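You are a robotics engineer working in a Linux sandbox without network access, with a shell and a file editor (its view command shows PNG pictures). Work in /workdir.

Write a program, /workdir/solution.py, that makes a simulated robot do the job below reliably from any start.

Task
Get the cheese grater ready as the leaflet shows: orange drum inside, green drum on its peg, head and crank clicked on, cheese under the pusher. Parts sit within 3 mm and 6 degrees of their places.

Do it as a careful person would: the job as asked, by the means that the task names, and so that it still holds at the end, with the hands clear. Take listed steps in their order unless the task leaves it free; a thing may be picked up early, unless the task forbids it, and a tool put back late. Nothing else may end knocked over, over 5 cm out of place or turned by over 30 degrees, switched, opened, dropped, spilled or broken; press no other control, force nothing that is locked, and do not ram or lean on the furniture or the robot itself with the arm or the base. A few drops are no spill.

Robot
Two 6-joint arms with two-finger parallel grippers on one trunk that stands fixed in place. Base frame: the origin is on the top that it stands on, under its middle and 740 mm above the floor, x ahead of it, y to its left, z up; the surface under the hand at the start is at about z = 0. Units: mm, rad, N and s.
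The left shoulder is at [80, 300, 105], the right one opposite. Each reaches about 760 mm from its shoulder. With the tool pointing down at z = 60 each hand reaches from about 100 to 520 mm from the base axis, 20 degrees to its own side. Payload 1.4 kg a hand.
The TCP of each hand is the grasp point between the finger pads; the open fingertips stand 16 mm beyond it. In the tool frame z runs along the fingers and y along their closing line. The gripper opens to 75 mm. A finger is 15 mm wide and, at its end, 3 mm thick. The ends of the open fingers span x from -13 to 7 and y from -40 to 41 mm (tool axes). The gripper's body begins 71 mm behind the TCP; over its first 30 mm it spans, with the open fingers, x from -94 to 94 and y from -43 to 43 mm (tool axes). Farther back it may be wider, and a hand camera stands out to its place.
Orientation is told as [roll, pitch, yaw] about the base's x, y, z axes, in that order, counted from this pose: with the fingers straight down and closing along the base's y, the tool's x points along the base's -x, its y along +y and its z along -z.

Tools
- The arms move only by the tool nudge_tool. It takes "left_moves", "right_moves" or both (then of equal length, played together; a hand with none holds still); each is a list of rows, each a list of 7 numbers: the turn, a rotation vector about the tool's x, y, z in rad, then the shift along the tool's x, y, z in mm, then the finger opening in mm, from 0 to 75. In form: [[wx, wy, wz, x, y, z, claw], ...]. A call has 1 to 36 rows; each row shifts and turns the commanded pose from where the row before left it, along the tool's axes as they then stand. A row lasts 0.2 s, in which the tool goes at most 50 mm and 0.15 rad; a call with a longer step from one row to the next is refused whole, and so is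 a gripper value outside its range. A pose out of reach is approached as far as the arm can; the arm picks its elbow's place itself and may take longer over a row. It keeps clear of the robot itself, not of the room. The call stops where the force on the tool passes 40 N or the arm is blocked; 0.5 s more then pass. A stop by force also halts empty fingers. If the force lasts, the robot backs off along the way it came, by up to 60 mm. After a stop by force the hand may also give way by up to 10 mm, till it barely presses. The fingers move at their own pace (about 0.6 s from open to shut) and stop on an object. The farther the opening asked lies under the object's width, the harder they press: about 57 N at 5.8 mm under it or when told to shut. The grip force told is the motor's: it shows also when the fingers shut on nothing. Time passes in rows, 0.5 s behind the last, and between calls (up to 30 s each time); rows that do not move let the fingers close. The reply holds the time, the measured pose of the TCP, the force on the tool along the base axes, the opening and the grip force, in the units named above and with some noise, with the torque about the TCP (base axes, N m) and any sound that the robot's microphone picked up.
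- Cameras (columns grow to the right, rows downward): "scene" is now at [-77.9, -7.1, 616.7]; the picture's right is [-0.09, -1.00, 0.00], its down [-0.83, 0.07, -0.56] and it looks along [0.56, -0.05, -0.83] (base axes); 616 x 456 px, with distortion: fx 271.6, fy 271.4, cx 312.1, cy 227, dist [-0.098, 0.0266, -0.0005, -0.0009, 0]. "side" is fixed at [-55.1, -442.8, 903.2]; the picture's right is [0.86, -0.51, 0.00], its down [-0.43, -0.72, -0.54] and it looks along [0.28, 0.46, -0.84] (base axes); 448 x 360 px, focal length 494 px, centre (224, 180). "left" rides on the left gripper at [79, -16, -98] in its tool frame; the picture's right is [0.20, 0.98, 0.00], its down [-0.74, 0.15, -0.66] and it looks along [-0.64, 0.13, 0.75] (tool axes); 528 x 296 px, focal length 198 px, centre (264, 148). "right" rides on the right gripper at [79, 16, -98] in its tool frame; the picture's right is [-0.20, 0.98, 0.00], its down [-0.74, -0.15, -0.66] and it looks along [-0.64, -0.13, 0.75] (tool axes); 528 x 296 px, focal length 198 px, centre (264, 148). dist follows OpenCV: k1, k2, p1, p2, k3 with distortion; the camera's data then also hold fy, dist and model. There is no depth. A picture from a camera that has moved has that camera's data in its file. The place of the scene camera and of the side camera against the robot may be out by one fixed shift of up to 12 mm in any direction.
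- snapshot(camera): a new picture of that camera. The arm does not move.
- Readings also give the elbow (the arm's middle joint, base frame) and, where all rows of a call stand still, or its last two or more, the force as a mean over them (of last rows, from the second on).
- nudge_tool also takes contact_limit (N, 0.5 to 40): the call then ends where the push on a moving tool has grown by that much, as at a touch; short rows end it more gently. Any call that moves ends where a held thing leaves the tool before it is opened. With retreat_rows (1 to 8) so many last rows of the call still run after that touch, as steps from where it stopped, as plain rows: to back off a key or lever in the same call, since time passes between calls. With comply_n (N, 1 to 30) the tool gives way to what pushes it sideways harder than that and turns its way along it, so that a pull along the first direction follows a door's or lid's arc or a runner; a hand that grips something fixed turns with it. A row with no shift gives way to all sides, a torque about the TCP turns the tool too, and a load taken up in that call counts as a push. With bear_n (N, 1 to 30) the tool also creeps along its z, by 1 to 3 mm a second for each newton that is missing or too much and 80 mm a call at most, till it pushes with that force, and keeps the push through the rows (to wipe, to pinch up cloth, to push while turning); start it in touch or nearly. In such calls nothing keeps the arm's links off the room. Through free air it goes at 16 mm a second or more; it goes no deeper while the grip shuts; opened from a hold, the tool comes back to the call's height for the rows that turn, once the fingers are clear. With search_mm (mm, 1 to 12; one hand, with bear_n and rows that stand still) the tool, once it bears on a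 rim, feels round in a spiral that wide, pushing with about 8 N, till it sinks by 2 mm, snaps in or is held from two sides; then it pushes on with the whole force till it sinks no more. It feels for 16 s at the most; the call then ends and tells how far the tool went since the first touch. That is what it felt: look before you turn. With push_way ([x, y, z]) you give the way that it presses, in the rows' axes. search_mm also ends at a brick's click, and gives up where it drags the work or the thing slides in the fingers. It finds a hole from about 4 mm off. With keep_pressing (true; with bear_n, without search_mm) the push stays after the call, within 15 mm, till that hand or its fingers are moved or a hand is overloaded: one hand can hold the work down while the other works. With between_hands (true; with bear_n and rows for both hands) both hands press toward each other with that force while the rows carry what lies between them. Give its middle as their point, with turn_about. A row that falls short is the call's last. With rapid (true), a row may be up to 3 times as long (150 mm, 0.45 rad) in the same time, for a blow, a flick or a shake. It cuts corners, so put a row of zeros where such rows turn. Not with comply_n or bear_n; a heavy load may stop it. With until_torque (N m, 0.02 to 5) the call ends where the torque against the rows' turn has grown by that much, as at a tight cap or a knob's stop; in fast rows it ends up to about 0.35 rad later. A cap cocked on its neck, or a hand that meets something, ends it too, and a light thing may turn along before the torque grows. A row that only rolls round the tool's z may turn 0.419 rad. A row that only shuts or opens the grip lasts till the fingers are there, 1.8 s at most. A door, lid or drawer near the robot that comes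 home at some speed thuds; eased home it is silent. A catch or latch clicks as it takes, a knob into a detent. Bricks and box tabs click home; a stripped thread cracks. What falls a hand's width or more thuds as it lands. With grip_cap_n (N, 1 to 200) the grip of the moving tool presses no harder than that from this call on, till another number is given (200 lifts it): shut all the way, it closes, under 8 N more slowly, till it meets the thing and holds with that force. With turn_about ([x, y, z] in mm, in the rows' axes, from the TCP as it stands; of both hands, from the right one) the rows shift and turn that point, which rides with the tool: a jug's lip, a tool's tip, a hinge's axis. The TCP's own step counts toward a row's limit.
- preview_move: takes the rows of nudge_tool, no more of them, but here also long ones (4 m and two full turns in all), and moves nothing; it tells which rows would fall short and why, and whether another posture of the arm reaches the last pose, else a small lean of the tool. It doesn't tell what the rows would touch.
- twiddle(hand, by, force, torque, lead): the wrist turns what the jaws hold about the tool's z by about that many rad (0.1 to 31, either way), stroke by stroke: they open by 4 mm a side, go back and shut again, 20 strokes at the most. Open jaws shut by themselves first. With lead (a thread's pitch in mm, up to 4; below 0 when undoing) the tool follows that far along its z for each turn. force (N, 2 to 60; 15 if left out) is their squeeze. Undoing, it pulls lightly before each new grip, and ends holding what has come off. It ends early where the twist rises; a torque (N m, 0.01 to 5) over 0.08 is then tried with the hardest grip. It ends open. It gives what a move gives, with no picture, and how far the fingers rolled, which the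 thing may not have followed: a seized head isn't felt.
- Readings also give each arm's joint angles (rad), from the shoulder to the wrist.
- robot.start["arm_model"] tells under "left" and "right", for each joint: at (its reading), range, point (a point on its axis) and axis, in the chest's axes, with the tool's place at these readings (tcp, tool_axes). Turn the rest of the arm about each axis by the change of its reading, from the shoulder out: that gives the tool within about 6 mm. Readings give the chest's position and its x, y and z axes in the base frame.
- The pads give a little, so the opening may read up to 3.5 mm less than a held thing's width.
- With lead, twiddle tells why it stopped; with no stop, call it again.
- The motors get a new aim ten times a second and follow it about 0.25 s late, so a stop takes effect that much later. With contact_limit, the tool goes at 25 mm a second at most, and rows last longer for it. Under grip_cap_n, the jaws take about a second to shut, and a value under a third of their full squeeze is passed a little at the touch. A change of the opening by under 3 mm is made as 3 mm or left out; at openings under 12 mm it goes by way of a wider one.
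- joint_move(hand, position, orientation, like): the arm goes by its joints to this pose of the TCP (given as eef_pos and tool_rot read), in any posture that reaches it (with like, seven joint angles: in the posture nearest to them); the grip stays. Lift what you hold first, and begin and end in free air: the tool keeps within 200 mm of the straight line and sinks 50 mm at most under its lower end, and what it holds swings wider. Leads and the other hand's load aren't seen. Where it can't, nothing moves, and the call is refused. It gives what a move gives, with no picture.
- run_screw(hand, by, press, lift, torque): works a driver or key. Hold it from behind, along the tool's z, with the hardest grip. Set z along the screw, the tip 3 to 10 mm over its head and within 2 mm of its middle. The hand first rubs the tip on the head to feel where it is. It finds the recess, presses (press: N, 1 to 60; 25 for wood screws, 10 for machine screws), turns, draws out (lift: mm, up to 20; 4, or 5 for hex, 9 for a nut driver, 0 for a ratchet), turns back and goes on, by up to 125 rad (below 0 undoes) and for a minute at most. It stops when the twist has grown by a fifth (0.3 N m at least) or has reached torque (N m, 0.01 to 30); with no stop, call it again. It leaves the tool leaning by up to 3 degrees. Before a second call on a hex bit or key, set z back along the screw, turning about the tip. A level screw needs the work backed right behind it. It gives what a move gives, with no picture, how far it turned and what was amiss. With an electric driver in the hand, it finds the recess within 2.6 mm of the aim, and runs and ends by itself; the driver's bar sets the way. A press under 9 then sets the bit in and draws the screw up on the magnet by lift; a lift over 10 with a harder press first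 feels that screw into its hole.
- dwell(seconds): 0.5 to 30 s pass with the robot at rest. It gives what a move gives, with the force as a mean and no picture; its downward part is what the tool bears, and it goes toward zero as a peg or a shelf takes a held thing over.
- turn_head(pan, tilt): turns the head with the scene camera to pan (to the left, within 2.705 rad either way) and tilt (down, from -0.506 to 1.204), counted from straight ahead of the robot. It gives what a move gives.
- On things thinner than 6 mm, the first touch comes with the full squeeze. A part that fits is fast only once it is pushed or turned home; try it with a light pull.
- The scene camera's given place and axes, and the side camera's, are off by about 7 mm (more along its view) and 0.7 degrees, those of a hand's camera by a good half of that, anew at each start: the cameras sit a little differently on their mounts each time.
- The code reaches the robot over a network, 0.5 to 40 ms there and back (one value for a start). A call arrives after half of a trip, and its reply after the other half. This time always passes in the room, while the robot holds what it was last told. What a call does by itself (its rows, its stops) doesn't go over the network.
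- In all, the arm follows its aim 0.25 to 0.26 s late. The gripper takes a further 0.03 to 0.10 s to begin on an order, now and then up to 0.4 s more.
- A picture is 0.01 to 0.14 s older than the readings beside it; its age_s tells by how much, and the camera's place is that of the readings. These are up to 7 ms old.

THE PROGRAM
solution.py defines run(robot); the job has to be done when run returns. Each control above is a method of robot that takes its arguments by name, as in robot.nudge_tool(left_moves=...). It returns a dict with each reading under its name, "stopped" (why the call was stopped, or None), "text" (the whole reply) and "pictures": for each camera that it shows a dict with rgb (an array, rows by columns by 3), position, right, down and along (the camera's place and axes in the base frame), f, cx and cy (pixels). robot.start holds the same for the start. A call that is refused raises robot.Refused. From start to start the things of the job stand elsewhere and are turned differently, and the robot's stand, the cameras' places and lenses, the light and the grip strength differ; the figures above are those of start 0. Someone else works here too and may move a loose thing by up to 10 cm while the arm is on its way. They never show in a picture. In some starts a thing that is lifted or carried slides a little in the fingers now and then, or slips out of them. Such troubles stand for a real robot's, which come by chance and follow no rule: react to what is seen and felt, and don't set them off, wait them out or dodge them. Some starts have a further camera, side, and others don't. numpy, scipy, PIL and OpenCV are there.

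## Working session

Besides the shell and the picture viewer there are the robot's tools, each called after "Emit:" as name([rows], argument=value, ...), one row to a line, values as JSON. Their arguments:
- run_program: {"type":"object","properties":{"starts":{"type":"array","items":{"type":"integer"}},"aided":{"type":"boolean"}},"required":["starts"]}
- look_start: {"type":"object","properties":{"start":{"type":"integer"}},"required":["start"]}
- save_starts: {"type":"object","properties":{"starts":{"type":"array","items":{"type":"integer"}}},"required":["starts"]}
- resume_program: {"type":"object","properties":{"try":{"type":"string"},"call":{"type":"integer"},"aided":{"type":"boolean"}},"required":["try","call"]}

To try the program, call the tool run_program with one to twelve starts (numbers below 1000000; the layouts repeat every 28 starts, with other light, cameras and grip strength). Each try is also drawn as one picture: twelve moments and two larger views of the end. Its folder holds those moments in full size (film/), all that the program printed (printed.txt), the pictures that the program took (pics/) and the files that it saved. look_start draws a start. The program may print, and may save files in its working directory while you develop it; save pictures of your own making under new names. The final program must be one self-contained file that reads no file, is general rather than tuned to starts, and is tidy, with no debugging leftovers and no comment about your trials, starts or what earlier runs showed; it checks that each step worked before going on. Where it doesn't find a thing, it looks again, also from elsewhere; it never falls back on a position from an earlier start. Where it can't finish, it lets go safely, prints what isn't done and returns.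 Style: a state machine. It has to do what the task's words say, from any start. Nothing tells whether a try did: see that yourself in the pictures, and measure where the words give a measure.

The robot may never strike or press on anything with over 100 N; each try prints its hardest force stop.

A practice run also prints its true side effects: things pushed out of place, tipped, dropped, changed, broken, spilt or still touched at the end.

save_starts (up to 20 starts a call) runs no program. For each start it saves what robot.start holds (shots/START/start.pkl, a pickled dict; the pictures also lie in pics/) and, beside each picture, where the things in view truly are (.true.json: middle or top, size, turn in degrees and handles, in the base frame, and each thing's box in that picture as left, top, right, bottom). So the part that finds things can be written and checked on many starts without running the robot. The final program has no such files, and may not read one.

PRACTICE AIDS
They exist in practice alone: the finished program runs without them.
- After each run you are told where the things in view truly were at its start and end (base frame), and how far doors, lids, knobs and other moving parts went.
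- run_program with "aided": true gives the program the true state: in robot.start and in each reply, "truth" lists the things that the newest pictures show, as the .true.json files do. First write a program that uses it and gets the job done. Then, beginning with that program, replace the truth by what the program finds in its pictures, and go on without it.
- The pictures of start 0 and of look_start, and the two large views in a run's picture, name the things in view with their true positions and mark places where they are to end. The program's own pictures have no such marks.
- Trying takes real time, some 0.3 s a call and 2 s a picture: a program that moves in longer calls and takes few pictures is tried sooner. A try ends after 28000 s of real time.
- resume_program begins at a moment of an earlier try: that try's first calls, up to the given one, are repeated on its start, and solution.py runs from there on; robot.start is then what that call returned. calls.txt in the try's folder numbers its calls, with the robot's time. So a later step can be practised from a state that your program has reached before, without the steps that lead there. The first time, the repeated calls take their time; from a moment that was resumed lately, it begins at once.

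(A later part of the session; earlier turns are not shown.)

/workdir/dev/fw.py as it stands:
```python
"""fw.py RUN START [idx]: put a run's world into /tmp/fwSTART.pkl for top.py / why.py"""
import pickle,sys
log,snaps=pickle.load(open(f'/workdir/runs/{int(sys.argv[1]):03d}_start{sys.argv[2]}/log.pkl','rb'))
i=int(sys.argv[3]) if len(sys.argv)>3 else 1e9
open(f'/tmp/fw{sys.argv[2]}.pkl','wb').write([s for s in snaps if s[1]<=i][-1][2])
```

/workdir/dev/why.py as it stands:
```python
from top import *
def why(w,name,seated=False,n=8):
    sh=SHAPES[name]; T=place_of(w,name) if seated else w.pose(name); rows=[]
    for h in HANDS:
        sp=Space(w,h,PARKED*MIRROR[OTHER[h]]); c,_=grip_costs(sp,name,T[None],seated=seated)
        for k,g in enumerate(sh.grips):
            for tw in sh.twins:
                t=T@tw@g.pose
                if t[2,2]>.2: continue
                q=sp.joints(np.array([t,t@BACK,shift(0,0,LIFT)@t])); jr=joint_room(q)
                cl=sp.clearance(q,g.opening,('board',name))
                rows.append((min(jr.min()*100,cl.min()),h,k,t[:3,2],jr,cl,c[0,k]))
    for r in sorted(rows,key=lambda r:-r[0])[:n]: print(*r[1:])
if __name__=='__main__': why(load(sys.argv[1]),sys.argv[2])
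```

Emit:
run_program(starts=[1,3,12,16,19,21,22,23,24,25,26,27], aided=true)

```text
start 1: the program ran to its end; ended at 862 s after 540 calls; force stops 0; side effects: none; picture: runs/026_start1/film.png
truly, at the start (base frame, mm): grater stand middle [220.0, 24.0, 64.0], turned 105.0 degrees; catch cup middle [401.0, 155.0, 41.0], turned 55.0 degrees; coarse drum middle [196.0, 387.0, 73.0], turned -73.0 degrees; fine drum middle [417.0, 39.0, 73.0], turned 0.0 degrees; cheddar cube middle [175.0, -226.0, 24.0], turned -67.0 degrees; food pusher middle [390.0, 395.0, 44.0], turned -21.0 degrees; grater head middle [225.0, 230.0, 83.0], turned -49.0 degrees; grater crank middle [453.0, -266.0, 35.0], turned 79.0 degrees; short beech board middle [326.0, 48.0, 6.0], turned -88.0 degrees; cheese grater leaflet middle [615.0, 40.0, 133.0], turned -89.0 degrees; long beech board middle [305.0, 75.0, -154.0], turned -90.0 degrees; green napkin middle [423.0, -660.0, 17.0], its own corners [[508.0, -719.0, 3.0], [439.0, -671.0, 1.0], [324.0, -587.0, 1.0], [425.0, -709.0, 40.0]], 19% lying open; red napkin middle [179.0, -669.0, 19.0], its own corners [[229.0, -734.0, 1.0], [243.0, -616.0, 2.0], [156.0, -545.0, 1.0], [120.0, -793.0, 1.0]], 32% lying open
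truly, at the end (base frame, mm): grater stand middle [310.0, -24.0, 66.0], turned -102.0 degrees; catch cup middle [286.0, 30.0, 59.0], turned 44.0 degrees; coarse drum middle [269.0, -51.0, 156.0], turned 169.0 degrees; fine drum middle [355.0, -70.0, 91.0], turned -16.0 degrees; cheddar cube middle [265.0, -59.0, 200.0], turned -127.0 degrees; food pusher middle [266.0, -60.0, 250.0], turned -101.0 degrees; grater head middle [269.0, -51.0, 168.0], turned -101.0 degrees; grater crank middle [256.0, -118.0, 123.0], turned 45.0 degrees; short beech board middle [326.0, 48.0, 6.0], turned -88.0 degrees; red napkin middle [179.0, -669.0, 19.0], its own corners [[229.0, -734.0, 1.0], [243.0, -616.0, 2.0], [156.0, -545.0, 1.0], [120.0, -793.0, 1.0]], 32% lying open
take: the cup is not where it was
The grater is ready.
calls 541 clock 862 cpu 116

start 3: the program ran to its end; ended at 913 s after 562 calls; force stops 0; side effects: none; picture: runs/026_start3/film.png
truly, at the start (base frame, mm): grater stand middle [213.0, -110.0, 64.0], turned 13.0 degrees; catch cup middle [390.0, 63.0, 41.0], turned -91.0 degrees; coarse drum middle [221.0, 231.0, 73.0], turned 161.0 degrees; fine drum middle [353.0, -297.0, 73.0], turned 94.0 degrees; cheddar cube middle [217.0, -353.0, 30.0], turned -90.0 degrees; food pusher middle [428.0, 158.0, 44.0], turned 177.0 degrees; grater head middle [234.0, 84.0, 83.0], turned -14.0 degrees; grater crank middle [239.0, -458.0, 35.0], turned 0.0 degrees; short beech board middle [316.0, -125.0, 6.0], turned -91.0 degrees; cheese grater leaflet middle [593.0, -135.0, 133.0], turned -93.0 degrees
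truly, at the end (base frame, mm): grater stand middle [318.0, -9.0, 66.0], turned -101.0 degrees; catch cup middle [294.0, 45.0, 59.0], turned -118.0 degrees; coarse drum middle [277.0, -37.0, 156.0], turned -11.0 degrees; fine drum middle [363.0, -54.0, 91.0], turned 126.0 degrees; food pusher middle [274.0, -44.0, 250.0], turned 80.0 degrees; grater head middle [277.0, -36.0, 168.0], turned -100.0 degrees; grater crank middle [266.0, -105.0, 123.0], turned 41.0 degrees; short beech board middle [316.0, -126.0, 6.0], turned -91.0 degrees
take: the cheese is not where it was
The grater is ready.
calls 563 clock 913 cpu 114

start 12: the program ran to its end; ended at 734 s after 368 calls; force stops 0; side effects: none; picture: runs/026_start12/film.png
truly, at the start (base frame, mm): grater stand middle [191.0, -60.0, 63.0], turned 173.0 degrees; catch cup middle [418.0, 66.0, 41.0], turned -24.0 degrees; coarse drum middle [222.0, 372.0, 73.0], turned 162.0 degrees; fine drum middle [442.0, -139.0, 73.0], turned -10.0 degrees; cheddar cube middle [406.0, -269.0, 30.0], turned -151.0 degrees; food pusher middle [410.0, 485.0, 21.0], turned 163.0 degrees; grater head middle [302.0, 115.0, 83.0], turned 5.0 degrees; grater crank middle [243.0, -220.0, 35.0], turned -178.0 degrees; short beech board middle [335.0, 75.0, 6.0], turned -90.0 degrees; cheese grater leaflet middle [595.0, 34.0, 133.0], turned -89.0 degrees; green napkin middle [424.0, -660.0, 17.0], its own corners [[508.0, -719.0, 3.0], [439.0, -671.0, 1.0], [324.0, -587.0, 1.0], [425.0, -709.0, 40.0]], 19% lying open; red napkin middle [179.0, -669.0, 19.0], its own corners [[229.0, -734.0, 1.0], [243.0, -616.0, 2.0], [156.0, -545.0, 1.0], [120.0, -793.0, 1.0]], 32% lying open
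truly, at the end (base frame, mm): grater stand middle [314.0, -28.0, 66.0], turned -103.0 degrees; catch cup middle [290.0, 26.0, 59.0], turned -29.0 degrees; coarse drum middle [222.0, 372.0, 73.0], turned 162.0 degrees; fine drum middle [357.0, -75.0, 91.0], turned 2.0 degrees; cheddar cube middle [337.0, -395.0, 18.0], turned 149.0 degrees; food pusher middle [410.0, 485.0, 21.0], turned 163.0 degrees; grater head middle [495.0, -196.0, 42.0], turned 178.0 degrees; grater crank middle [243.0, -220.0, 35.0], turned -178.0 degrees; short beech board middle [335.0, 75.0, 6.0], turned -90.0 degrees; red napkin middle [179.0, -669.0, 19.0], its own corners [[229.0, -734.0, 1.0], [243.0, -616.0, 2.0], [156.0, -545.0, 1.0], [120.0, -793.0, 1.0]], 32% lying open
take: stopped in row 8 (left hand): the held thing left the tool; the commanded pose is now the measured one
fit: stopped in row 7 (right hand): the held thing left the tool; the commanded pose is now the measured one
choose: no way to grip and place the head
choose: no way to grip and place the head
choose: no way to grip and place the head
choose: no way to grip and place the head
Not done: head, orange drum, crank, cheese, pusher
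calls 369 clock 734 cpu 99

start 16: the program ran to its end; ended at 671 s after 440 calls; force stops 0; side effects: none; picture: runs/026_start16/film.png
truly, at the start (base frame, mm): grater stand middle [295.0, -159.0, 66.0], turned 96.0 degrees; catch cup middle [399.0, 32.0, 41.0], turned -100.0 degrees; coarse drum middle [205.0, 308.0, 28.0], turned -159.0 degrees; fine drum middle [451.0, -231.0, 73.0], turned 104.0 degrees; cheddar cube middle [387.0, -399.0, 30.0], turned -125.0 degrees; food pusher middle [343.0, 276.0, 21.0], turned 161.0 degrees; grater head middle [270.0, 127.0, 83.0], turned -15.0 degrees; grater crank middle [192.0, -383.0, 34.0], turned -178.0 degrees; short beech board middle [331.0, -137.0, 6.0], turned -88.0 degrees; cheese grater leaflet middle [610.0, -122.0, 133.0], turned -87.0 degrees
truly, at the end (base frame, mm): grater stand middle [344.0, -55.0, 66.0], turned -103.0 degrees; catch cup middle [320.0, 0.0, 59.0], turned -142.0 degrees; coarse drum middle [303.0, -80.0, 155.0], turned -12.0 degrees; fine drum middle [389.0, -100.0, 91.0], turned 133.0 degrees; cheddar cube middle [301.0, -85.0, 200.0], turned -173.0 degrees; food pusher middle [303.0, -87.0, 250.0], turned 78.0 degrees; grater head middle [303.0, -80.0, 168.0], turned -102.0 degrees; grater crank middle [288.0, -147.0, 124.0], turned 164.0 degrees; short beech board middle [331.0, -137.0, 6.0], turned -88.0 degrees
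The grater is ready.
calls 441 clock 671 cpu 86

start 19: the program ran to its end; ended at 920 s after 557 calls; force stops 0; side effects: none; picture: runs/026_start19/film.png
truly, at the start (base frame, mm): grater stand middle [310.0, -205.0, 66.0], turned -104.0 degrees; catch cup middle [405.0, 15.0, 41.0], turned -90.0 degrees; coarse drum middle [299.0, 164.0, 73.0], turned 100.0 degrees; fine drum middle [369.0, -395.0, 73.0], turned -62.0 degrees; cheddar cube middle [214.0, -421.0, 30.0], turned 42.0 degrees; food pusher middle [396.0, 141.0, 44.0], turned -130.0 degrees; grater head middle [211.0, 302.0, 43.0], turned -7.0 degrees; grater crank middle [469.0, -443.0, 35.0], turned 118.0 degrees; short beech board middle [335.0, -175.0, 6.0], turned -90.0 degrees; red napkin middle [179.0, -919.0, 19.0], its own corners [[229.0, -984.0, 1.0], [243.0, -866.0, 2.0], [156.0, -795.0, 1.0], [120.0, -1043.0, 1.0]], 32% lying open
truly, at the end (base frame, mm): grater stand middle [321.0, -26.0, 66.0], turned -103.0 degrees; catch cup middle [297.0, 28.0, 59.0], turned -121.0 degrees; coarse drum middle [279.0, -52.0, 156.0], turned -11.0 degrees; fine drum middle [366.0, -71.0, 91.0], turned -17.0 degrees; cheddar cube middle [279.0, -58.0, 200.0], turned 154.0 degrees; food pusher middle [279.0, -61.0, 250.0], turned -102.0 degrees; grater head middle [279.0, -51.0, 168.0], turned -102.0 degrees; grater crank middle [265.0, -119.0, 123.0], turned 104.0 degrees; short beech board middle [335.0, -175.0, 6.0], turned -90.0 degrees
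The grater is ready.
calls 558 clock 920 cpu 108

start 21: the program ran to its end; ended at 676 s after 440 calls; force stops 0; side effects: none; picture: runs/026_start21/film.png
truly, at the start (base frame, mm): grater stand middle [259.0, -15.0, 66.0], turned 121.0 degrees; catch cup middle [402.0, 169.0, 41.0], turned -93.0 degrees; coarse drum middle [177.0, 409.0, 28.0], turned -145.0 degrees; fine drum middle [410.0, -230.0, 73.0], turned -149.0 degrees; cheddar cube middle [439.0, -312.0, 30.0], turned -25.0 degrees; food pusher middle [363.0, 293.0, 44.0], turned -33.0 degrees; grater head middle [467.0, 288.0, 83.0], turned 124.0 degrees; grater crank middle [336.0, -317.0, 35.0], turned 31.0 degrees; short beech board middle [323.0, -17.0, 6.0], turned -93.0 degrees; cheese grater leaflet middle [596.0, -41.0, 133.0], turned -90.0 degrees
truly, at the end (base frame, mm): grater stand middle [311.0, -3.0, 66.0], turned -103.0 degrees; catch cup middle [287.0, 52.0, 59.0], turned -130.0 degrees; coarse drum middle [268.0, -30.0, 156.0], turned -14.0 degrees; fine drum middle [355.0, -50.0, 91.0], turned -119.0 degrees; cheddar cube middle [266.0, -37.0, 201.0], turned 78.0 degrees; food pusher middle [264.0, -39.0, 251.0], turned -102.0 degrees; grater head middle [268.0, -29.0, 169.0], turned -102.0 degrees; grater crank middle [252.0, -96.0, 122.0], turned 139.0 degrees; short beech board middle [323.0, -17.0, 6.0], turned -93.0 degrees
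The grater is ready.
calls 441 clock 676 cpu 87

start 22: the program ran to its end; ended at 1433 s after 891 calls; force stops 0; side effects: none; picture: runs/026_start22/film.png
truly, at the start (base frame, mm): grater stand middle [203.0, 30.0, 64.0], turned -79.0 degrees; catch cup middle [399.0, 265.0, 41.0], turned -89.0 degrees; coarse drum middle [165.0, 512.0, 28.0], turned 10.0 degrees; fine drum middle [441.0, -92.0, 73.0], turned -131.0 degrees; cheddar cube middle [446.0, -264.0, 30.0], turned -106.0 degrees; food pusher middle [192.0, 263.0, 44.0], turned 120.0 degrees; grater head middle [464.0, 401.0, 83.0], turned 79.0 degrees; grater crank middle [327.0, -131.0, 35.0], turned -7.0 degrees; short beech board middle [334.0, 73.0, 6.0], turned -89.0 degrees; cheese grater leaflet middle [612.0, 92.0, 133.0], turned -90.0 degrees; long beech board middle [305.0, 75.0, -154.0], turned -90.0 degrees; green napkin middle [424.0, -660.0, 17.0], its own corners [[508.0, -719.0, 3.0], [439.0, -671.0, 1.0], [324.0, -587.0, 1.0], [425.0, -709.0, 40.0]], 19% lying open; red napkin middle [179.0, -669.0, 19.0], its own corners [[229.0, -734.0, 1.0], [243.0, -616.0, 2.0], [156.0, -545.0, 1.0], [120.0, -793.0, 1.0]], 32% lying open
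truly, at the end (base frame, mm): grater stand middle [304.0, 23.0, 66.0], turned -101.0 degrees; catch cup middle [279.0, 77.0, 59.0], turned -137.0 degrees; coarse drum middle [264.0, -5.0, 156.0], turned -13.0 degrees; fine drum middle [349.0, -22.0, 91.0], turned -114.0 degrees; cheddar cube middle [265.0, -9.0, 200.0], turned -11.0 degrees; food pusher middle [266.0, -12.0, 250.0], turned 79.0 degrees; grater head middle [264.0, -3.0, 168.0], turned -101.0 degrees; grater crank middle [250.0, -72.0, 124.0], turned 146.0 degrees; short beech board middle [335.0, 71.0, 6.0], turned -89.0 degrees; red napkin middle [179.0, -669.0, 19.0], its own corners [[229.0, -734.0, 1.0], [243.0, -616.0, 2.0], [156.0, -545.0, 1.0], [120.0, -793.0, 1.0]], 32% lying open
fit: the orange drum does not go home
fit: the orange drum does not go home
The grater is ready.
calls 892 clock 1432 cpu 159

start 23: the program ran to its end; ended at 1001 s after 624 calls; force stops 0; side effects: none; picture: runs/026_start23/film.png
truly, at the start (base frame, mm): grater stand middle [239.0, -129.0, 66.0], turned 165.0 degrees; catch cup middle [351.0, 60.0, 41.0], turned 75.0 degrees; coarse drum middle [242.0, 214.0, 73.0], turned -56.0 degrees; fine drum middle [421.0, -116.0, 73.0], turned 104.0 degrees; cheddar cube middle [453.0, -385.0, 30.0], turned 86.0 degrees; food pusher middle [359.0, 185.0, 44.0], turned -120.0 degrees; grater head middle [244.0, 84.0, 83.0], turned 100.0 degrees; grater crank middle [239.0, -305.0, 35.0], turned 18.0 degrees; short beech board middle [327.0, -114.0, 6.0], turned -90.0 degrees; cheese grater leaflet middle [604.0, -177.0, 133.0], turned -88.0 degrees
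truly, at the end (base frame, mm): grater stand middle [295.0, 27.0, 66.0], turned -94.0 degrees; catch cup middle [262.0, 77.0, 59.0], turned 93.0 degrees; coarse drum middle [257.0, -4.0, 156.0], turned 178.0 degrees; fine drum middle [345.0, -12.0, 91.0], turned 119.0 degrees; cheddar cube middle [255.0, -11.0, 200.0], turned 177.0 degrees; food pusher middle [256.0, -12.0, 250.0], turned -92.0 degrees; grater head middle [257.0, -4.0, 168.0], turned -92.0 degrees; grater crank middle [255.0, -72.0, 123.0], turned 99.0 degrees; short beech board middle [327.0, -115.0, 6.0], turned -90.0 degrees
The grater is ready.
calls 625 clock 1001 cpu 122

start 24: the program ran to its end; ended at 917 s after 542 calls; force stops 0; side effects: none; picture: runs/026_start24/film.png
truly, at the start (base frame, mm): grater stand middle [236.0, -193.0, 66.0], turned -178.0 degrees; catch cup middle [336.0, 13.0, 41.0], turned 140.0 degrees; coarse drum middle [184.0, 157.0, 73.0], turned 37.0 degrees; fine drum middle [314.0, -364.0, 73.0], turned -61.0 degrees; cheddar cube middle [346.0, -506.0, 30.0], turned -106.0 degrees; food pusher middle [395.0, 187.0, 44.0], turned 142.0 degrees; grater head middle [182.0, -7.0, 83.0], turned -139.0 degrees; grater crank middle [286.0, -529.0, 35.0], turned -104.0 degrees; cheese grater leaflet middle [568.0, -253.0, 133.0], turned -89.0 degrees; short beech board middle [287.0, -165.0, 6.0], turned -90.0 degrees; long beech board middle [255.0, -175.0, -154.0], turned -90.0 degrees
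truly, at the end (base frame, mm): grater stand middle [303.0, 30.0, 66.0], turned -102.0 degrees; catch cup middle [278.0, 84.0, 59.0], turned 62.0 degrees; coarse drum middle [261.0, 5.0, 156.0], turned -9.0 degrees; fine drum middle [347.0, -14.0, 91.0], turned -5.0 degrees; cheddar cube middle [260.0, -5.0, 200.0], turned -12.0 degrees; food pusher middle [261.0, -5.0, 250.0], turned 80.0 degrees; grater head middle [261.0, 4.0, 168.0], turned -100.0 degrees; grater crank middle [250.0, -63.0, 123.0], turned 35.0 degrees; short beech board middle [287.0, -165.0, 6.0], turned -90.0 degrees; cheese grater leaflet middle [568.0, -253.0, 133.0], turned -89.0 degrees
fit: stopped in row 10 (right hand): the held thing left the tool; the commanded pose is now the measured one
The grater is ready.
calls 543 clock 917 cpu 117

start 25: the program ran to its end; ended at 842 s after 560 calls; force stops 0; side effects: none; picture: runs/026_start25/film.png
truly, at the start (base frame, mm): grater stand middle [189.0, -53.0, 63.0], turned -16.0 degrees; catch cup middle [400.0, 154.0, 41.0], turned -92.0 degrees; coarse drum middle [552.0, 293.0, 28.0], turned 94.0 degrees; fine drum middle [398.0, -187.0, 73.0], turned 7.0 degrees; cheddar cube middle [290.0, -263.0, 30.0], turned -133.0 degrees; food pusher middle [222.0, 329.0, 44.0], turned -152.0 degrees; grater head middle [250.0, 200.0, 83.0], turned 45.0 degrees; grater crank middle [380.0, -343.0, 35.0], turned -40.0 degrees; short beech board middle [324.0, -34.0, 6.0], turned -92.0 degrees; cheese grater leaflet middle [609.0, -29.0, 133.0], turned -91.0 degrees
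truly, at the end (base frame, mm): grater stand middle [308.0, -27.0, 66.0], turned -104.0 degrees; catch cup middle [286.0, 28.0, 59.0], turned -141.0 degrees; coarse drum middle [265.0, -53.0, 156.0], turned -12.0 degrees; fine drum middle [351.0, -73.0, 91.0], turned 36.0 degrees; cheddar cube middle [265.0, -61.0, 200.0], turned -103.0 degrees; food pusher middle [265.0, -61.0, 250.0], turned -103.0 degrees; grater head middle [266.0, -52.0, 168.0], turned -103.0 degrees; grater crank middle [251.0, -119.0, 123.0], turned 26.0 degrees; short beech board middle [324.0, -34.0, 6.0], turned -92.0 degrees
The grater is ready.
calls 561 clock 842 cpu 105

start 26: the program ran to its end; ended at 838 s after 534 calls; force stops 0; side effects: none; picture: runs/026_start26/film.png
truly, at the start (base frame, mm): grater stand middle [283.0, -119.0, 66.0], turned -8.0 degrees; catch cup middle [404.0, 67.0, 41.0], turned -92.0 degrees; coarse drum middle [206.0, 212.0, 73.0], turned 86.0 degrees; fine drum middle [366.0, -280.0, 73.0], turned -8.0 degrees; cheddar cube middle [250.0, -417.0, 30.0], turned 134.0 degrees; food pusher middle [535.0, 232.0, 21.0], turned -56.0 degrees; grater head middle [352.0, 384.0, 43.0], turned 37.0 degrees; grater crank middle [198.0, -256.0, 35.0], turned -173.0 degrees; short beech board middle [326.0, -120.0, 6.0], turned -92.0 degrees; cheese grater leaflet middle [615.0, -120.0, 133.0], turned -91.0 degrees
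truly, at the end (base frame, mm): grater stand middle [319.0, 7.0, 66.0], turned -101.0 degrees; catch cup middle [294.0, 61.0, 59.0], turned -117.0 degrees; coarse drum middle [278.0, -20.0, 156.0], turned -8.0 degrees; fine drum middle [364.0, -36.0, 91.0], turned 39.0 degrees; cheddar cube middle [276.0, -30.0, 200.0], turned -10.0 degrees; food pusher middle [277.0, -29.0, 250.0], turned -100.0 degrees; grater head middle [278.0, -20.0, 168.0], turned -99.0 degrees; grater crank middle [267.0, -88.0, 123.0], turned 71.0 degrees; short beech board middle [326.0, -120.0, 6.0], turned -92.0 degrees
The grater is ready.
calls 535 clock 838 cpu 106

start 27: the program ran to its end; ended at 958 s after 603 calls; force stops 0; side effects: none; picture: runs/026_start27/film.png
truly, at the start (base frame, mm): grater stand middle [333.0, -180.0, 66.0], turned 20.0 degrees; catch cup middle [422.0, 31.0, 41.0], turned 82.0 degrees; coarse drum middle [314.0, 43.0, 73.0], turned 73.0 degrees; fine drum middle [421.0, -387.0, 73.0], turned 25.0 degrees; cheddar cube middle [234.0, -404.0, 30.0], turned 88.0 degrees; food pusher middle [304.0, 223.0, 21.0], turned 24.0 degrees; grater head middle [206.0, 34.0, 83.0], turned -165.0 degrees; grater crank middle [222.0, -326.0, 35.0], turned 0.0 degrees; short beech board middle [335.0, -176.0, 6.0], turned -91.0 degrees; cheese grater leaflet middle [607.0, -60.0, 133.0], turned -93.0 degrees
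truly, at the end (base frame, mm): grater stand middle [316.0, 2.0, 66.0], turned -103.0 degrees; catch cup middle [293.0, 56.0, 59.0], turned 93.0 degrees; coarse drum middle [275.0, -24.0, 156.0], turned 130.0 degrees; fine drum middle [359.0, -45.0, 91.0], turned 85.0 degrees; cheddar cube middle [272.0, -33.0, 201.0], turned -122.0 degrees; food pusher middle [274.0, -33.0, 251.0], turned -102.0 degrees; grater head middle [275.0, -24.0, 168.0], turned -103.0 degrees; grater crank middle [259.0, -91.0, 123.0], turned 138.0 degrees; short beech board middle [335.0, -177.0, 6.0], turned -91.0 degrees
The grater is ready.
calls 604 clock 958 cpu 116
```

```bash
cd /workdir/dev; cat tr.sh ends.sh; bash ends.sh 026; grep -c ready f2.out; grep -v "grater is ready" f2.out | cut -c1-200
```

```text
#!/bin/bash
# tr.sh RUN START 'regex to begin at' nlines [width]
grep -m1 -A${4:-40} -E "$3" /workdir/runs/$(printf %03d $((10#$1)))_start$2/trace.txt | sed 's/ LOW.*//' | cut -c1-${5:-150}
#!/bin/bash
# ends.sh RUN : true end offsets, line-ups and pushes per start
for d in /workdir/runs/$(printf %03d $((10#$1)))_start*; do echo -n "${d##*start}: "; grep END $d/trace.txt | sed -E 's/  END (...)[a-z ]* aside.*ang ([0-9.]+) TRUE(\([^)]*\)).*/\1\3\2/' | cut -c1-30 | tr '\n' ' '; echo " lineups $(grep -c 'line up' $d/trace.txt)"; done
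1: cup(0.6 -0.6 0.0)0.2 gre(0.4 -0.5 0.5)0.4 hea(0.4 -2.2 0.1)2.4 ora(0.3 1.5 -0.7)1.7 cra(0.4 1.9 -2.1)1.0 che(-2.7 -1.5 0.0)0.5 pus(-1.6 -1.9 -0.2)1.7  lineups 7
12: cup(-0.4 -1.0 0.0)0.3 gre(-0.8 -0.8 0.5)0.2   END head  err(-0.8 5.7 0.1)    END orange drum  err(-5.7 4.   END crank  err(-2.7 4.0 1.5)   END cheese  err(-0.8 4.2 1.4   END pusher  err(-5.6 5.8 1.1  lineups 2
16: cup(-0.4 -0.0 0.0)0.4 gre(1.2 1.2 0.5)0.1 hea(0.8 -0.9 0.1)1.7 ora(0.3 1.5 -1.7)1.4 cra(-0.4 1.7 -1.1)1.1 che(-0.6 1.5 0.0)0.7 pus(1.5 0.0 -0.2)1.2  lineups 7
19: cup(-0.4 -1.0 0.0)0.1 gre(1.2 1.2 0.5)0.4 hea(-0.2 -0.9 0.1)1.0 ora(0.3 0.5 -0.7)0.5 cra(0.6 0.7 -2.1)1.8 che(1.4 -0.5 0.0)0.2 pus(1.5 -3.0 -0.2)1.7  lineups 9
21: cup(-0.4 -0.0 0.0)0.1 gre(0.2 -0.8 0.5)0.5 hea(-1.2 -1.9 1.1)2.0 ora(0.3 0.5 -1.7)2.1 cra(-1.4 1.7 -4.1)3.1 che(-0.6 -1.5 0.0)0.4 pus(-2.5 -3.0 -0.2)1.9  lineups 7
22: cup(0.5 -0.2 0.0)1.2 gre(-0.4 -0.3 0.5)1.1 hea(0.9 -0.4 0.1)1.6 ora(0.3 -0.5 -0.7)0.8 cra(-0.6 -0.1 -1.1)1.2 che(2.3 0.5 0.0)0.4 pus(3.4 -1.9 -0.2)2.0  lineups 18
23: cup(-1.1 -0.7 0.0)0.1 gre(-0.5 -0.2 0.5)0.2 hea(-0.5 -0.6 0.1)2.2 ora(0.1 1.5 -0.7)0.5 cra(0.4 2.2 -2.1)1.1 che(-1.8 -0.4 0.0)0.2 pus(-0.7 -0.8 -0.2)1.7  lineups 8
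24: cup(-0.4 -0.6 0.0)0.4 gre(-0.6 1.5 0.5)0.3 hea(-0.6 -1.2 0.1)1.6 ora(0.3 2.5 -0.7)1.0 cra(1.2 2.1 -2.1)1.7 che(0.1 -2.5 0.0)0.6 pus(1.3 -1.9 -0.2)2.3  lineups 7
25: cup(0.7 -0.4 0.0)0.4 gre(-0.0 1.0 0.5)0.3 hea(0.2 -1.6 0.1)2.0 ora(-0.7 0.5 -0.7)1.6 cra(0.8 1.4 -2.1)2.6 che(0.5 -2.6 0.0)0.2 pus(0.6 -2.0 -0.2)1.5  lineups 9
26: cup(0.5 -0.2 0.0)0.4 gre(-0.4 1.7 0.5)0.6 hea(-0.1 -1.4 0.1)2.3 ora(0.2 1.5 -0.7)1.6 cra(-0.0 1.3 -2.1)1.1 che(-1.0 -3.5 0.0)0.3 pus(0.1 -1.9 -0.2)0.4  lineups 7
27: cup(0.6 -1.0 0.0)0.5 gre(-0.8 -0.8 0.5)0.6 hea(0.8 -1.9 0.1)2.9 ora(0.3 1.5 -0.7)2.3 cra(-0.2 1.4 -2.1)0.4 che(-1.5 -2.6 1.0)0.3 pus(0.6 -2.0 0.8)0.9  lineups 8
3: cup(1.5 -0.2 0.0)0.3 gre(-0.4 -0.3 0.5)0.4 hea(-0.1 -1.4 0.1)2.4 ora(0.3 0.5 -0.7)1.1 cra(1.2 0.1 -2.1)2.1 che(0.1 0.5 0.0)0.5 pus(-1.7 -0.9 -0.2)2.2  lineups 7
90
110: 26 9s [65, 682] sta~R2 cupR0 greR0 choose: no way to grip and place the head
Not done: head, orange drum, crank, cheese, pusher
131: 19 42s [92, 957] ora~R0 cup~L0 sta~R2 cupL0 greR0 choose: no way to grip and place the head
Not done: head, orange drum, crank, cheese, pusher
136: 24 4s [18, 327] choose: no way to move the stand
Not done: cup, green drum, head, orange drum, crank, cheese, pusher
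157: 17 3s [18, 327] choose: no way to move the stand
Not done: cup, green drum, head, orange drum, crank, cheese, pusher
178: 10 24s [153, 1571] sta~R3 cupL0 greR0 heaL6 ora~L7 oraL2 craR7 choose: no way to grip and place the cheese
Not done: cheese, pusher
```

```bash
cd /workdir/dev; grep -n "TAKE\|!!" ../runs/026_start12/trace.txt | cut -c1-200; grep -n -B22 -A26 "!! fit" ../runs/026_start12/trace.txt | cut -c1-170
```

```text
15:TAKE [33] t=77 cpu=32 head left seated=False cost 0.6 w45 at(6.2 0.0 121.7) z(0.5 0.1 -0.9)->(0.5 0.0 -0.9) (297.7 120.5 12.1)->(320.0 285.0 12.0)
20:!!   [41] ROBOT stopped in row 8 (left hand): the held thing left the tool; the commanded pose is now the measured one []
21:!! take: stopped in row 8 (left hand): the held thing left the tool; the commanded pose is now the measured one
35:TAKE [77] t=200 cpu=42 head right seated=False cost 0.7 w51 at(7.2 -1.3 121.5) z(-0.1 0.6 -0.8)->(0.3 -0.6 -0.8) (301.0 120.7 12.0)->(530.0 -345.0 0.0)
48:TAKE [95] t=235 cpu=46 cup left seated=False cost 0.1 w4 at(42.1 1.6 50.7) z(0.2 -0.2 -1.0)->(0.3 -0.1 -1.0) (414.5 72.1 11.8)->(395.0 330.0 12.0)
64:TAKE [120] t=270 cpu=51 stand right seated=False cost 1.6 w51 at(40.1 -35.3 78.0) z(0.1 0.0 -1.0)->(0.0 0.0 -1.0) (194.0 -56.0 10.5)->(310.0 -26.0 12.0)
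79:TAKE [143] t=307 cpu=55 cup left seated=True cost 0.0 w4 at(42.1 1.6 50.7) z(0.3 -0.1 -1.0)->(0.1 -0.3 -1.0) (396.2 330.2 12.5)->(287.2 32.1 31.4)
100:TAKE [173] t=346 cpu=60 green drum right seated=True cost 0.1 w54 at(-2.1 0.0 81.6) z(0.3 0.1 -0.9)->(0.3 0.2 -0.9) (440.0 -133.7 12.6)->(355.7 -69.2 30.6)
126:TAKE [210] t=390 cpu=66 head right seated=True cost 1.1 w45 at(8.5 0.0 121.5) z(0.5 0.3 -0.8)->(0.1 0.6 -0.8) (531.7 -352.5 0.4)->(270.0 -47.9 98.5)
132:!!   [219] ROBOT stopped in row 7 (right hand): the held thing left the tool; the commanded pose is now the measured one []
133:!! fit: stopped in row 7 (right hand): the held thing left the tool; the commanded pose is now the measured one
147:TAKE [253] t=478 cpu=76 cheese right seated=False cost 0.3 w36 at(-1.7 0.0 40.8) z(0.2 0.1 -1.0)->(0.2 -0.1 -1.0) (404.7 -264.5 12.7)->(335.0 -390.0 -0.0)
161:!! choose: no way to grip and place the head
173:!! choose: no way to grip and place the head
185:!! choose: no way to grip and place the head
197:!! choose: no way to grip and place the head
201:!! Not done: head, orange drum, crank, cheese, pusher
111-  [191] green drum 0.83/380 aside(1.1 1.6 -0.0) out 33.2 ang 0.4 TRUE(0.2 1.2 32.5) err(-1.2 4.9 1.4) dyaw 0.0 tilt 0.4/1
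112-  [191] stand 0.78/235 err(-2.5 4.6 1.0) dyaw 0.5 tilt 0.3/0
113-  [194] green drum 0.82/378 aside(0.4 0.9 0.0) out 30.7 ang 0.3 TRUE(-0.8 0.2 30.5) err(-0.8 5.2 0.9) dyaw 0.0 tilt 0.4/1
114-  [194] stand 0.75/237 err(-2.5 4.6 1.0) dyaw 0.5 tilt 0.3/0
115-  [197] green drum 0.76/378 aside(0.5 0.3 -0.0) out 19.5 ang 0.2 TRUE(0.2 0.2 18.5) err(-1.6 4.8 1.7) dyaw 0.0 tilt 0.3/1
116-  [197] stand 0.78/233 err(-2.4 4.5 1.1) dyaw 0.5 tilt 0.3/0
117-  [200] green drum 0.68/377 aside(-0.7 -0.6 0.0) out 5.1 ang 0.1 TRUE(-0.8 -0.8 4.5) err(-1.7 5.1 1.4) dyaw 0.0 tilt 0.3/1
118-  [200] stand 0.80/244 err(-2.4 4.5 1.1) dyaw 0.5 tilt 0.3/0
119-  [203] green drum 0.68/372 aside(-0.9 -0.7 0.0) out 1.1 ang 0.1 TRUE(-0.8 -0.8 0.5) err(-2.2 5.0 1.4) dyaw 0.0 tilt 0.2/1
120-  [203] stand 0.82/247 err(-2.4 4.6 1.1) dyaw 0.5 tilt 0.3/0
121-RELEASE [204] t=384 cpu=65
122-  [206] claw right 58 -> 58.5 force 0.1
123-  [207] claw right 75 -> 75.1 force 0.0
124-  [210] green drum 0.68/353 aside(-1.2 -0.6 0.0) out 0.8 ang 0.7 TRUE(-0.8 -0.8 0.5) err(-1.7 5.4 1.1) dyaw 0.0 tilt 0.8/0
125-CHOOSE [210] t=390 cpu=65
126-TAKE [210] t=390 cpu=66 head right seated=True cost 1.1 w45 at(8.5 0.0 121.5) z(0.5 0.3 -0.8)->(0.1 0.6 -0.8) (531.7 -352.5 0.4)->(270.0 -47.9 98.5)
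127-  [213] head 0.88/249 err(-0.1 5.8 -0.3) dyaw 0.6 tilt 1.1/0
128-  [215] head 0.77/248 err(-0.1 6.2 -0.2) dyaw 0.5 tilt 1.1/0
129-  [216] claw right 0 -> 45.6 force 53.9
130-  [218] head 0.76/249 err(0.1 6.0 -0.4) dyaw 0.7 tilt 2.7/1
131-FIT [218] t=406 cpu=67
132-!!   [219] ROBOT stopped in row 7 (right hand): the held thing left the tool; the commanded pose is now the measured one []
133:!! fit: stopped in row 7 (right hand): the held thing left the tool; the commanded pose is now the measured one
134-RECOVER [219] t=409 cpu=67
135-  [222] claw right 49 -> 49.3 force 0.1
136-  [223] claw right 67 -> 67.3 force 0.1
137-SURVEY [224] t=416 cpu=67
138-  [253] pusher 0.82/208 err(-5.4 6.1 1.2) dyaw 0.2 tilt 85.7/85
139-  [253] stand 0.86/1245 err(-2.6 4.6 1.0) dyaw 0.4 tilt 0.3/0
140-  [253] green drum 0.63/754 aside(-1.1 -0.4 0.0) out 0.8 ang 0.5 TRUE(-0.8 -0.8 0.5) err(-2.0 5.4 1.0) dyaw 0.0 tilt 0.7/0
141-  [253] crank 0.86/511 err(-2.4 4.3 1.3) dyaw 0.3 tilt 1.4/0
142-  [253] orange drum 0.69/572 err(-5.5 4.6 1.3) dyaw 0.0 tilt 0.6/0
143-  [253] cup 0.79/886 aside(-0.2 -1.3 -0.0) out 0.5 ang 0.4 TRUE(-0.4 -1.0 0.0) err(-2.7 4.4 1.6) dyaw 0.0 tilt 0.5/0
144-  [253] head 0.08/978 err(-0.4 -28.7 156.0) dyaw 41.7 tilt 4.4/79
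145-  [253] cheese 0.95/213 err(-1.2 4.8 0.7) dyaw -0.3 tilt 0.7/0
146-CHOOSE [253] t=478 cpu=75
147-TAKE [253] t=478 cpu=76 cheese right seated=False cost 0.3 w36 at(-1.7 0.0 40.8) z(0.2 0.1 -1.0)->(0.2 -0.1 -1.0) (404.7 -264.5 12.7)->(335.0 -390.0 -0.0)
148-  [255] cheese 0.92/56 err(-1.4 4.8 0.8) dyaw -0.3 tilt 0.6/0
149-  [257] cheese 0.90/55 err(-1.3 4.8 0.8) dyaw -0.2 tilt 0.6/0
150-  [259] cheese 0.94/76 err(-1.4 4.8 0.9) dyaw -0.2 tilt 0.4/0
151-  [260] claw right 0 -> 35.7 force 6.7
152-  [262] cheese 0.91/64 err(-0.9 4.4 1.3) dyaw 0.3 tilt 0.5/0
153-SET_ASIDE [262] t=496 cpu=77
154-  [264] cheese 0.92/59 err(-1.0 3.5 1.9) dyaw 0.6 tilt 0.3/0
155-  [266] cheese 0.92/59 err(-0.6 3.6 0.8) dyaw 0.6 tilt 0.3/0
156-RELEASE [267] t=503 cpu=77
157-  [269] claw right 40 -> 39.4 force 0.0
158-  [270] claw right 58 -> 57.5 force 0.1
159-  [273] cheese 0.93/69 err(-0.5 3.6 1.3) dyaw 0.7 tilt 0.2/0
```

```bash
cd /workdir/dev; export OMP_NUM_THREADS=1; python3 fw.py 26 12; cp /tmp/fw12.pkl /tmp/fwA.pkl; python3 why.py A head; for s in 110 131; do python3 why.py $s head | head -4; done;  python3 why.py 178 cheese | head -4; python3 top.py A 110 131 136 157 178; grep -v "grater is ready" f2.out | grep -v "^Not"| cut -c1-200 | tail -n +6
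```

```text
right 136 [-0.15  0.52 -0.84] [ 0.16 -0.14 -0.  ] [32.43 24.58 31.84] inf
left 43 [-0.19 -0.32 -0.93] [-0.19 -0.19 -0.19] [ 3.53 14.64  2.61] inf
left 44 [-0.18 -0.48 -0.86] [-0.19 -0.19 -0.19] [-16.26   4.26   0.31] inf
left 71 [-0.14 -0.75 -0.64] [-0.19 -0.19 -0.19] [-14.8    0.86  -5.18] inf
left 72 [-0.16 -0.63 -0.76] [-0.19 -0.19 -0.19] [-6.21 21.99  4.12] inf
right 25 [ 0.71 -0.65 -0.27] [0.15 0.13 0.15] [-17.  -18.8 -17.3] inf
left 25 [ 0.71 -0.65 -0.27] [0.52 0.52 0.52] [-14.48 -22.46 -10.44] inf
left 26 [ 0.59 -0.77 -0.27] [0.54 0.55 0.54] [-17.27 -22.46  -7.84] inf
left 116 [ 0.  0. -1.] [0.48 0.23 0.29] [-15.65 -15.53 -15.56] inf
left 115 [ 0.3   0.16 -0.94] [0.62 0.4  0.49] [-16.85   2.6   -0.11] inf
left 77 [ 0.3   0.16 -0.94] [0.61 0.63 0.71] [-17.27  -7.77 -17.27] inf
right 115 [ 0.3   0.16 -0.94] [-0.19 -0.19 -0.19] [3.27 1.55 3.15] inf
left 2 [-0.17  0.01 -0.98] [0.28 0.04 0.11] [-13.17 -12.8  -13.17] inf
left 1 [ 0. -0. -1.] [0.48 0.25 0.31] [-13.59 -13.59 -13.59] inf
left 78 [ 0. -0. -1.] [0.48 0.25 0.31] [-14.16 -14.16 -14.16] inf
left 0 [ 0.17 -0.01 -0.98] [0.68 0.45 0.5 ] [-14.01 -14.38 -14.01] inf
right 7 [-0.02  0.17 -0.98] [0.37 0.12 0.17] [-1.12 17.58  8.98] inf
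right 1 [-0.64 -0.06 -0.77] [0.26 0.02 0.07] [-1.76 20.66  1.89] inf
right 6 [ 0.  0. -1.] [0.38 0.13 0.19] [-2.12  8.05  4.5 ] inf
right 8 [-0.03  0.34 -0.94] [0.34 0.1  0.13] [-2.17 20.29  9.72] inf
```

View /workdir/dev/v.png

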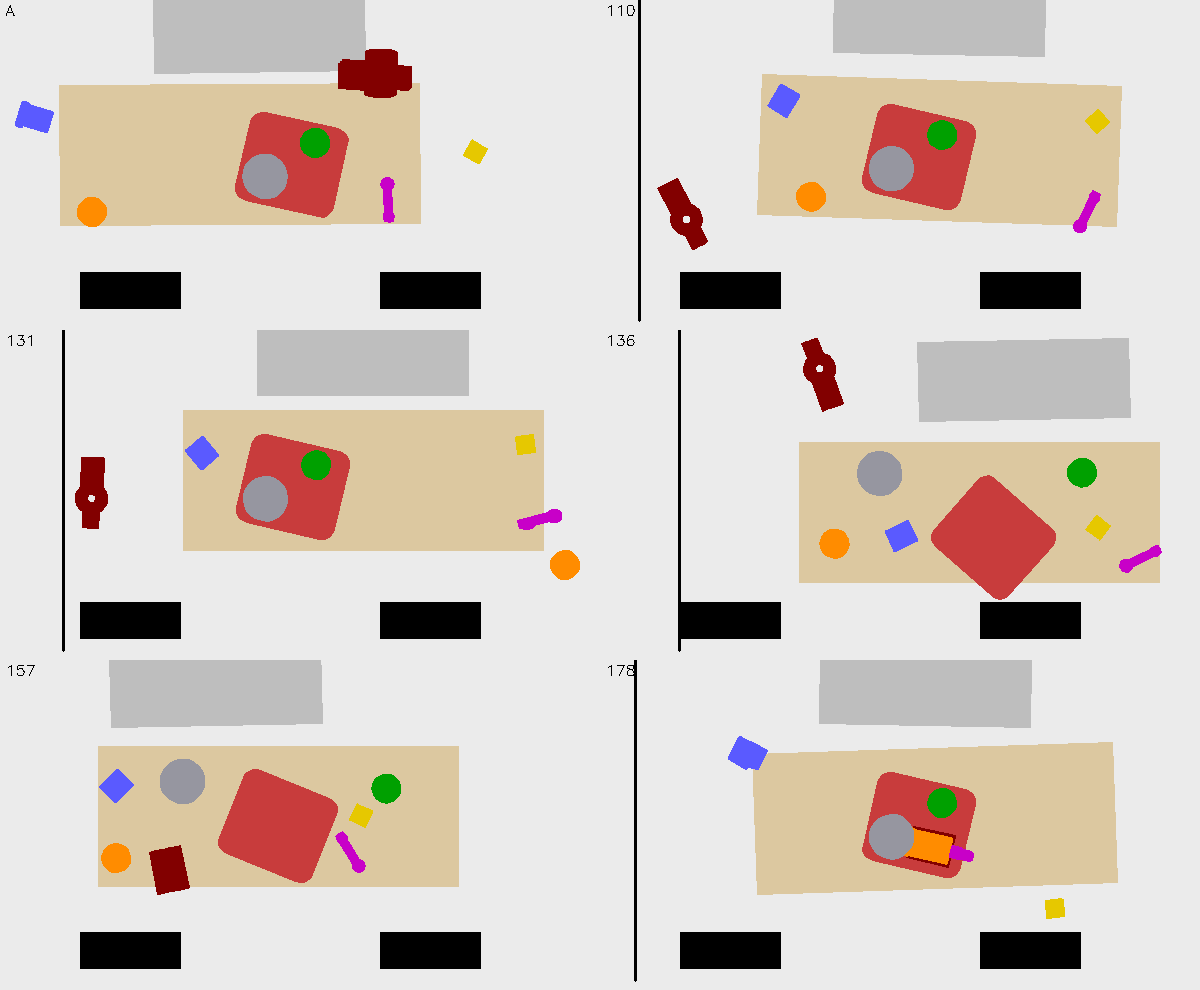

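```bash
cd /workdir/dev; for s in 1 21 27 19; do echo == $s; grep -E "\] head .*aside|^TAKE|snap" ../runs/026_start$s/trace.txt | sed -E 's/ err.*tilt/ tilt/; s/ LOW.*//; s/^(TAKE).*cpu=[0-9]+ (...).*/\1 \2/' | awk '/TAKE|snap/{if(p)print p; print; p=""; f=1; next} {if(f){print; f=0} else p=$0} END{print p}' | tail -17 | cut -c1-110; done
```

```text
== 1
TAKE ora
TAKE ora
TAKE ora
  [337] head 0.78/96 aside(0.1 0.8 0.0) out -0.0 ang 1.0 TRUE(0.4 -0.2 0.1) tilt 1.1/1
  [370] head 0.84/340 aside(0.1 0.9 0.0) out -0.5 ang 1.0 TRUE(0.4 -0.2 0.1) tilt 1.0/1
TAKE cra
  [397] head 0.88/180 aside(-0.0 1.3 0.0) out -0.3 ang 1.1 TRUE(0.4 -0.2 0.1) tilt 1.3/1
  [431] head 0.83/210 aside(0.2 1.5 0.0) out 0.0 ang 1.3 TRUE(0.4 -1.2 0.1) tilt 1.3/1
!!   [433] ROBOT None ['heard: snap']
  [435] head 0.83/212 aside(0.2 1.5 0.0) out 0.0 ang 1.3 TRUE(0.4 -1.2 0.1) tilt 1.3/1
  [449] head 0.82/251 aside(0.0 1.2 0.0) out 0.7 ang 2.5 TRUE(0.4 -2.2 0.1) tilt 2.5/2
TAKE che
  [470] head 0.81/350 aside(0.2 1.3 -0.0) out 0.6 ang 2.0 TRUE(0.4 -2.2 0.1) tilt 1.7/1
  [488] head 0.87/342 aside(0.3 1.5 0.0) out 0.4 ang 2.0 TRUE(0.4 -2.2 0.1) tilt 1.8/1
TAKE pus
  [509] head 0.86/249 aside(0.4 1.3 0.0) out 0.4 ang 2.1 TRUE(0.4 -2.2 0.1) tilt 1.8/1
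  [531] head 0.84/257 aside(0.2 1.3 0.0) out 0.4 ang 2.4 TRUE(0.4 -2.2 0.1) tilt 1.9/1
== 21
  [221] head 0.85/480 aside(0.1 -0.0 -0.0) out 0.1 ang 0.6 TRUE(0.8 -0.9 0.1) tilt 0.8/1
  [228] head 0.82/465 aside(-0.1 -0.5 -0.0) out 0.1 ang 0.6 TRUE(0.8 -0.9 0.1) tilt 0.8/1
TAKE ora
  [243] head 0.85/114 aside(0.4 -0.2 -0.0) out 0.2 ang 0.6 TRUE(0.8 -0.9 0.1) tilt 0.7/1
  [273] head 0.77/329 aside(0.7 0.5 -0.0) out 0.0 ang 0.5 TRUE(1.8 -0.9 0.1) tilt 0.8/1
TAKE cra
  [301] head 0.81/211 aside(0.5 0.8 0.0) out -0.0 ang 0.8 TRUE(0.8 -0.9 0.1) tilt 1.0/1
  [340] head 0.81/242 aside(0.7 0.9 0.0) out -0.5 ang 1.6 TRUE(0.8 -0.9 0.1) tilt 1.8/1
!!   [341] ROBOT None ['heard: snap']
  [343] head 0.79/256 aside(0.8 1.0 0.0) out -0.4 ang 1.7 TRUE(0.8 -0.9 0.1) tilt 1.8/1
  [351] head 0.75/268 aside(0.8 1.0 0.0) out -0.5 ang 1.6 TRUE(-0.2 -2.9 1.1) tilt 1.8/2
TAKE che
  [371] head 0.86/224 aside(0.8 0.8 0.0) out -0.3 ang 1.6 TRUE(-1.2 -2.9 1.1) tilt 1.7/2
  [392] head 0.76/289 aside(1.5 1.0 0.0) out 0.1 ang 1.7 TRUE(-1.2 -2.9 1.1) tilt 2.0/2
TAKE pus
  [413] head 0.80/197 aside(1.7 1.0 0.0) out 0.1 ang 2.1 TRUE(-1.2 -1.9 1.1) tilt 2.2/2
  [431] head 0.72/231 aside(1.1 0.9 0.0) out 0.3 ang 2.0 TRUE(-1.2 -1.9 1.1) tilt 2.1/2
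== 27
  [343] head 0.79/260 aside(-2.1 -6.7 -0.0) out 2.4 ang 6.6 TRUE(-1.2 -9.9 -0.9) tilt 6.3/7
TAKE ora
  [364] head 0.61/245 aside(3.3 0.0 0.0) out -0.4 ang 6.4 TRUE(0.8 -1.9 1.1) tilt 5.9/2
  [405] head 0.83/317 aside(2.4 0.2 0.0) out -0.3 ang 2.5 TRUE(0.8 -2.9 1.1) tilt 2.6/3
TAKE cra
TAKE cra
  [453] head 0.77/200 aside(1.1 0.9 0.0) out 0.1 ang 3.0 TRUE(0.8 -1.9 1.1) tilt 3.1/2
  [486] head 0.80/272 aside(0.9 1.2 -0.0) out 0.6 ang 3.2 TRUE(0.8 -1.9 1.1) tilt 3.1/2
!!   [488] ROBOT None ['heard: snap']
  [490] head 0.81/273 aside(0.9 1.2 -0.0) out 0.6 ang 3.3 TRUE(1.8 -1.9 1.1) tilt 3.2/2
  [501] head 0.76/246 aside(-0.5 -2.4 0.0) out -0.3 ang 2.2 TRUE(-0.2 -2.9 1.1) tilt 2.0/2
TAKE che
  [519] head 0.88/313 aside(-0.3 -0.8 0.0) out 0.1 ang 1.9 TRUE(-0.2 -1.9 1.1) tilt 1.6/2
  [537] head 0.88/307 aside(-0.0 -0.5 0.0) out 0.4 ang 1.8 TRUE(-0.2 -1.9 1.1) tilt 1.5/2
TAKE pus
  [557] head 0.82/225 aside(-0.2 -0.5 0.0) out 0.4 ang 1.8 TRUE(-0.2 -1.9 1.1) tilt 1.4/2
  [594] head 0.78/265 aside(-0.3 1.7 -0.0) out -0.0 ang 2.9 TRUE(0.8 -1.9 0.1) tilt 2.3/2
== 19
TAKE ora
TAKE ora
  [342] head 0.87/165 aside(-0.6 -0.4 0.0) out -0.7 ang 0.4 TRUE(0.8 0.1 0.1) tilt 0.1/0
  [390] head 0.83/240 aside(-0.9 -0.1 -0.0) out -0.8 ang 0.7 TRUE(-0.2 -1.9 1.1) tilt 1.0/2
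TAKE cra
TAKE cra
  [436] head 0.82/185 aside(-0.5 0.8 0.0) out -0.5 ang 1.7 TRUE(-0.2 -1.9 0.1) tilt 1.7/1
  [464] head 0.84/207 aside(-0.3 0.1 0.0) out -0.4 ang 2.5 TRUE(0.8 -1.9 0.1) tilt 2.2/1
!!   [466] ROBOT None ['heard: snap']
  [468] head 0.86/210 aside(-0.3 0.2 0.0) out -0.4 ang 2.6 TRUE(0.8 -1.9 0.1) tilt 2.2/1
  [476] head 0.89/253 aside(-0.3 0.2 0.0) out -0.4 ang 2.6 TRUE(-0.2 -1.9 0.1) tilt 2.2/2
TAKE che
  [496] head 0.83/306 aside(-0.2 0.5 -0.0) out -0.3 ang 2.3 TRUE(-0.2 -1.9 0.1) tilt 1.6/1
  [511] head 0.85/295 aside(-0.2 0.3 -0.0) out -0.1 ang 2.3 TRUE(-0.2 -1.9 0.1) tilt 1.3/1
TAKE pus
  [532] head 0.84/95 aside(-0.8 -3.7 0.0) out -1.0 ang 1.3 TRUE(-0.2 -1.9 0.1) tilt 1.0/1
  [548] head 0.92/196 aside(-0.5 -3.0 0.0) out -0.3 ang 1.0 TRUE(-0.2 -0.9 0.1) tilt 0.3/1
```

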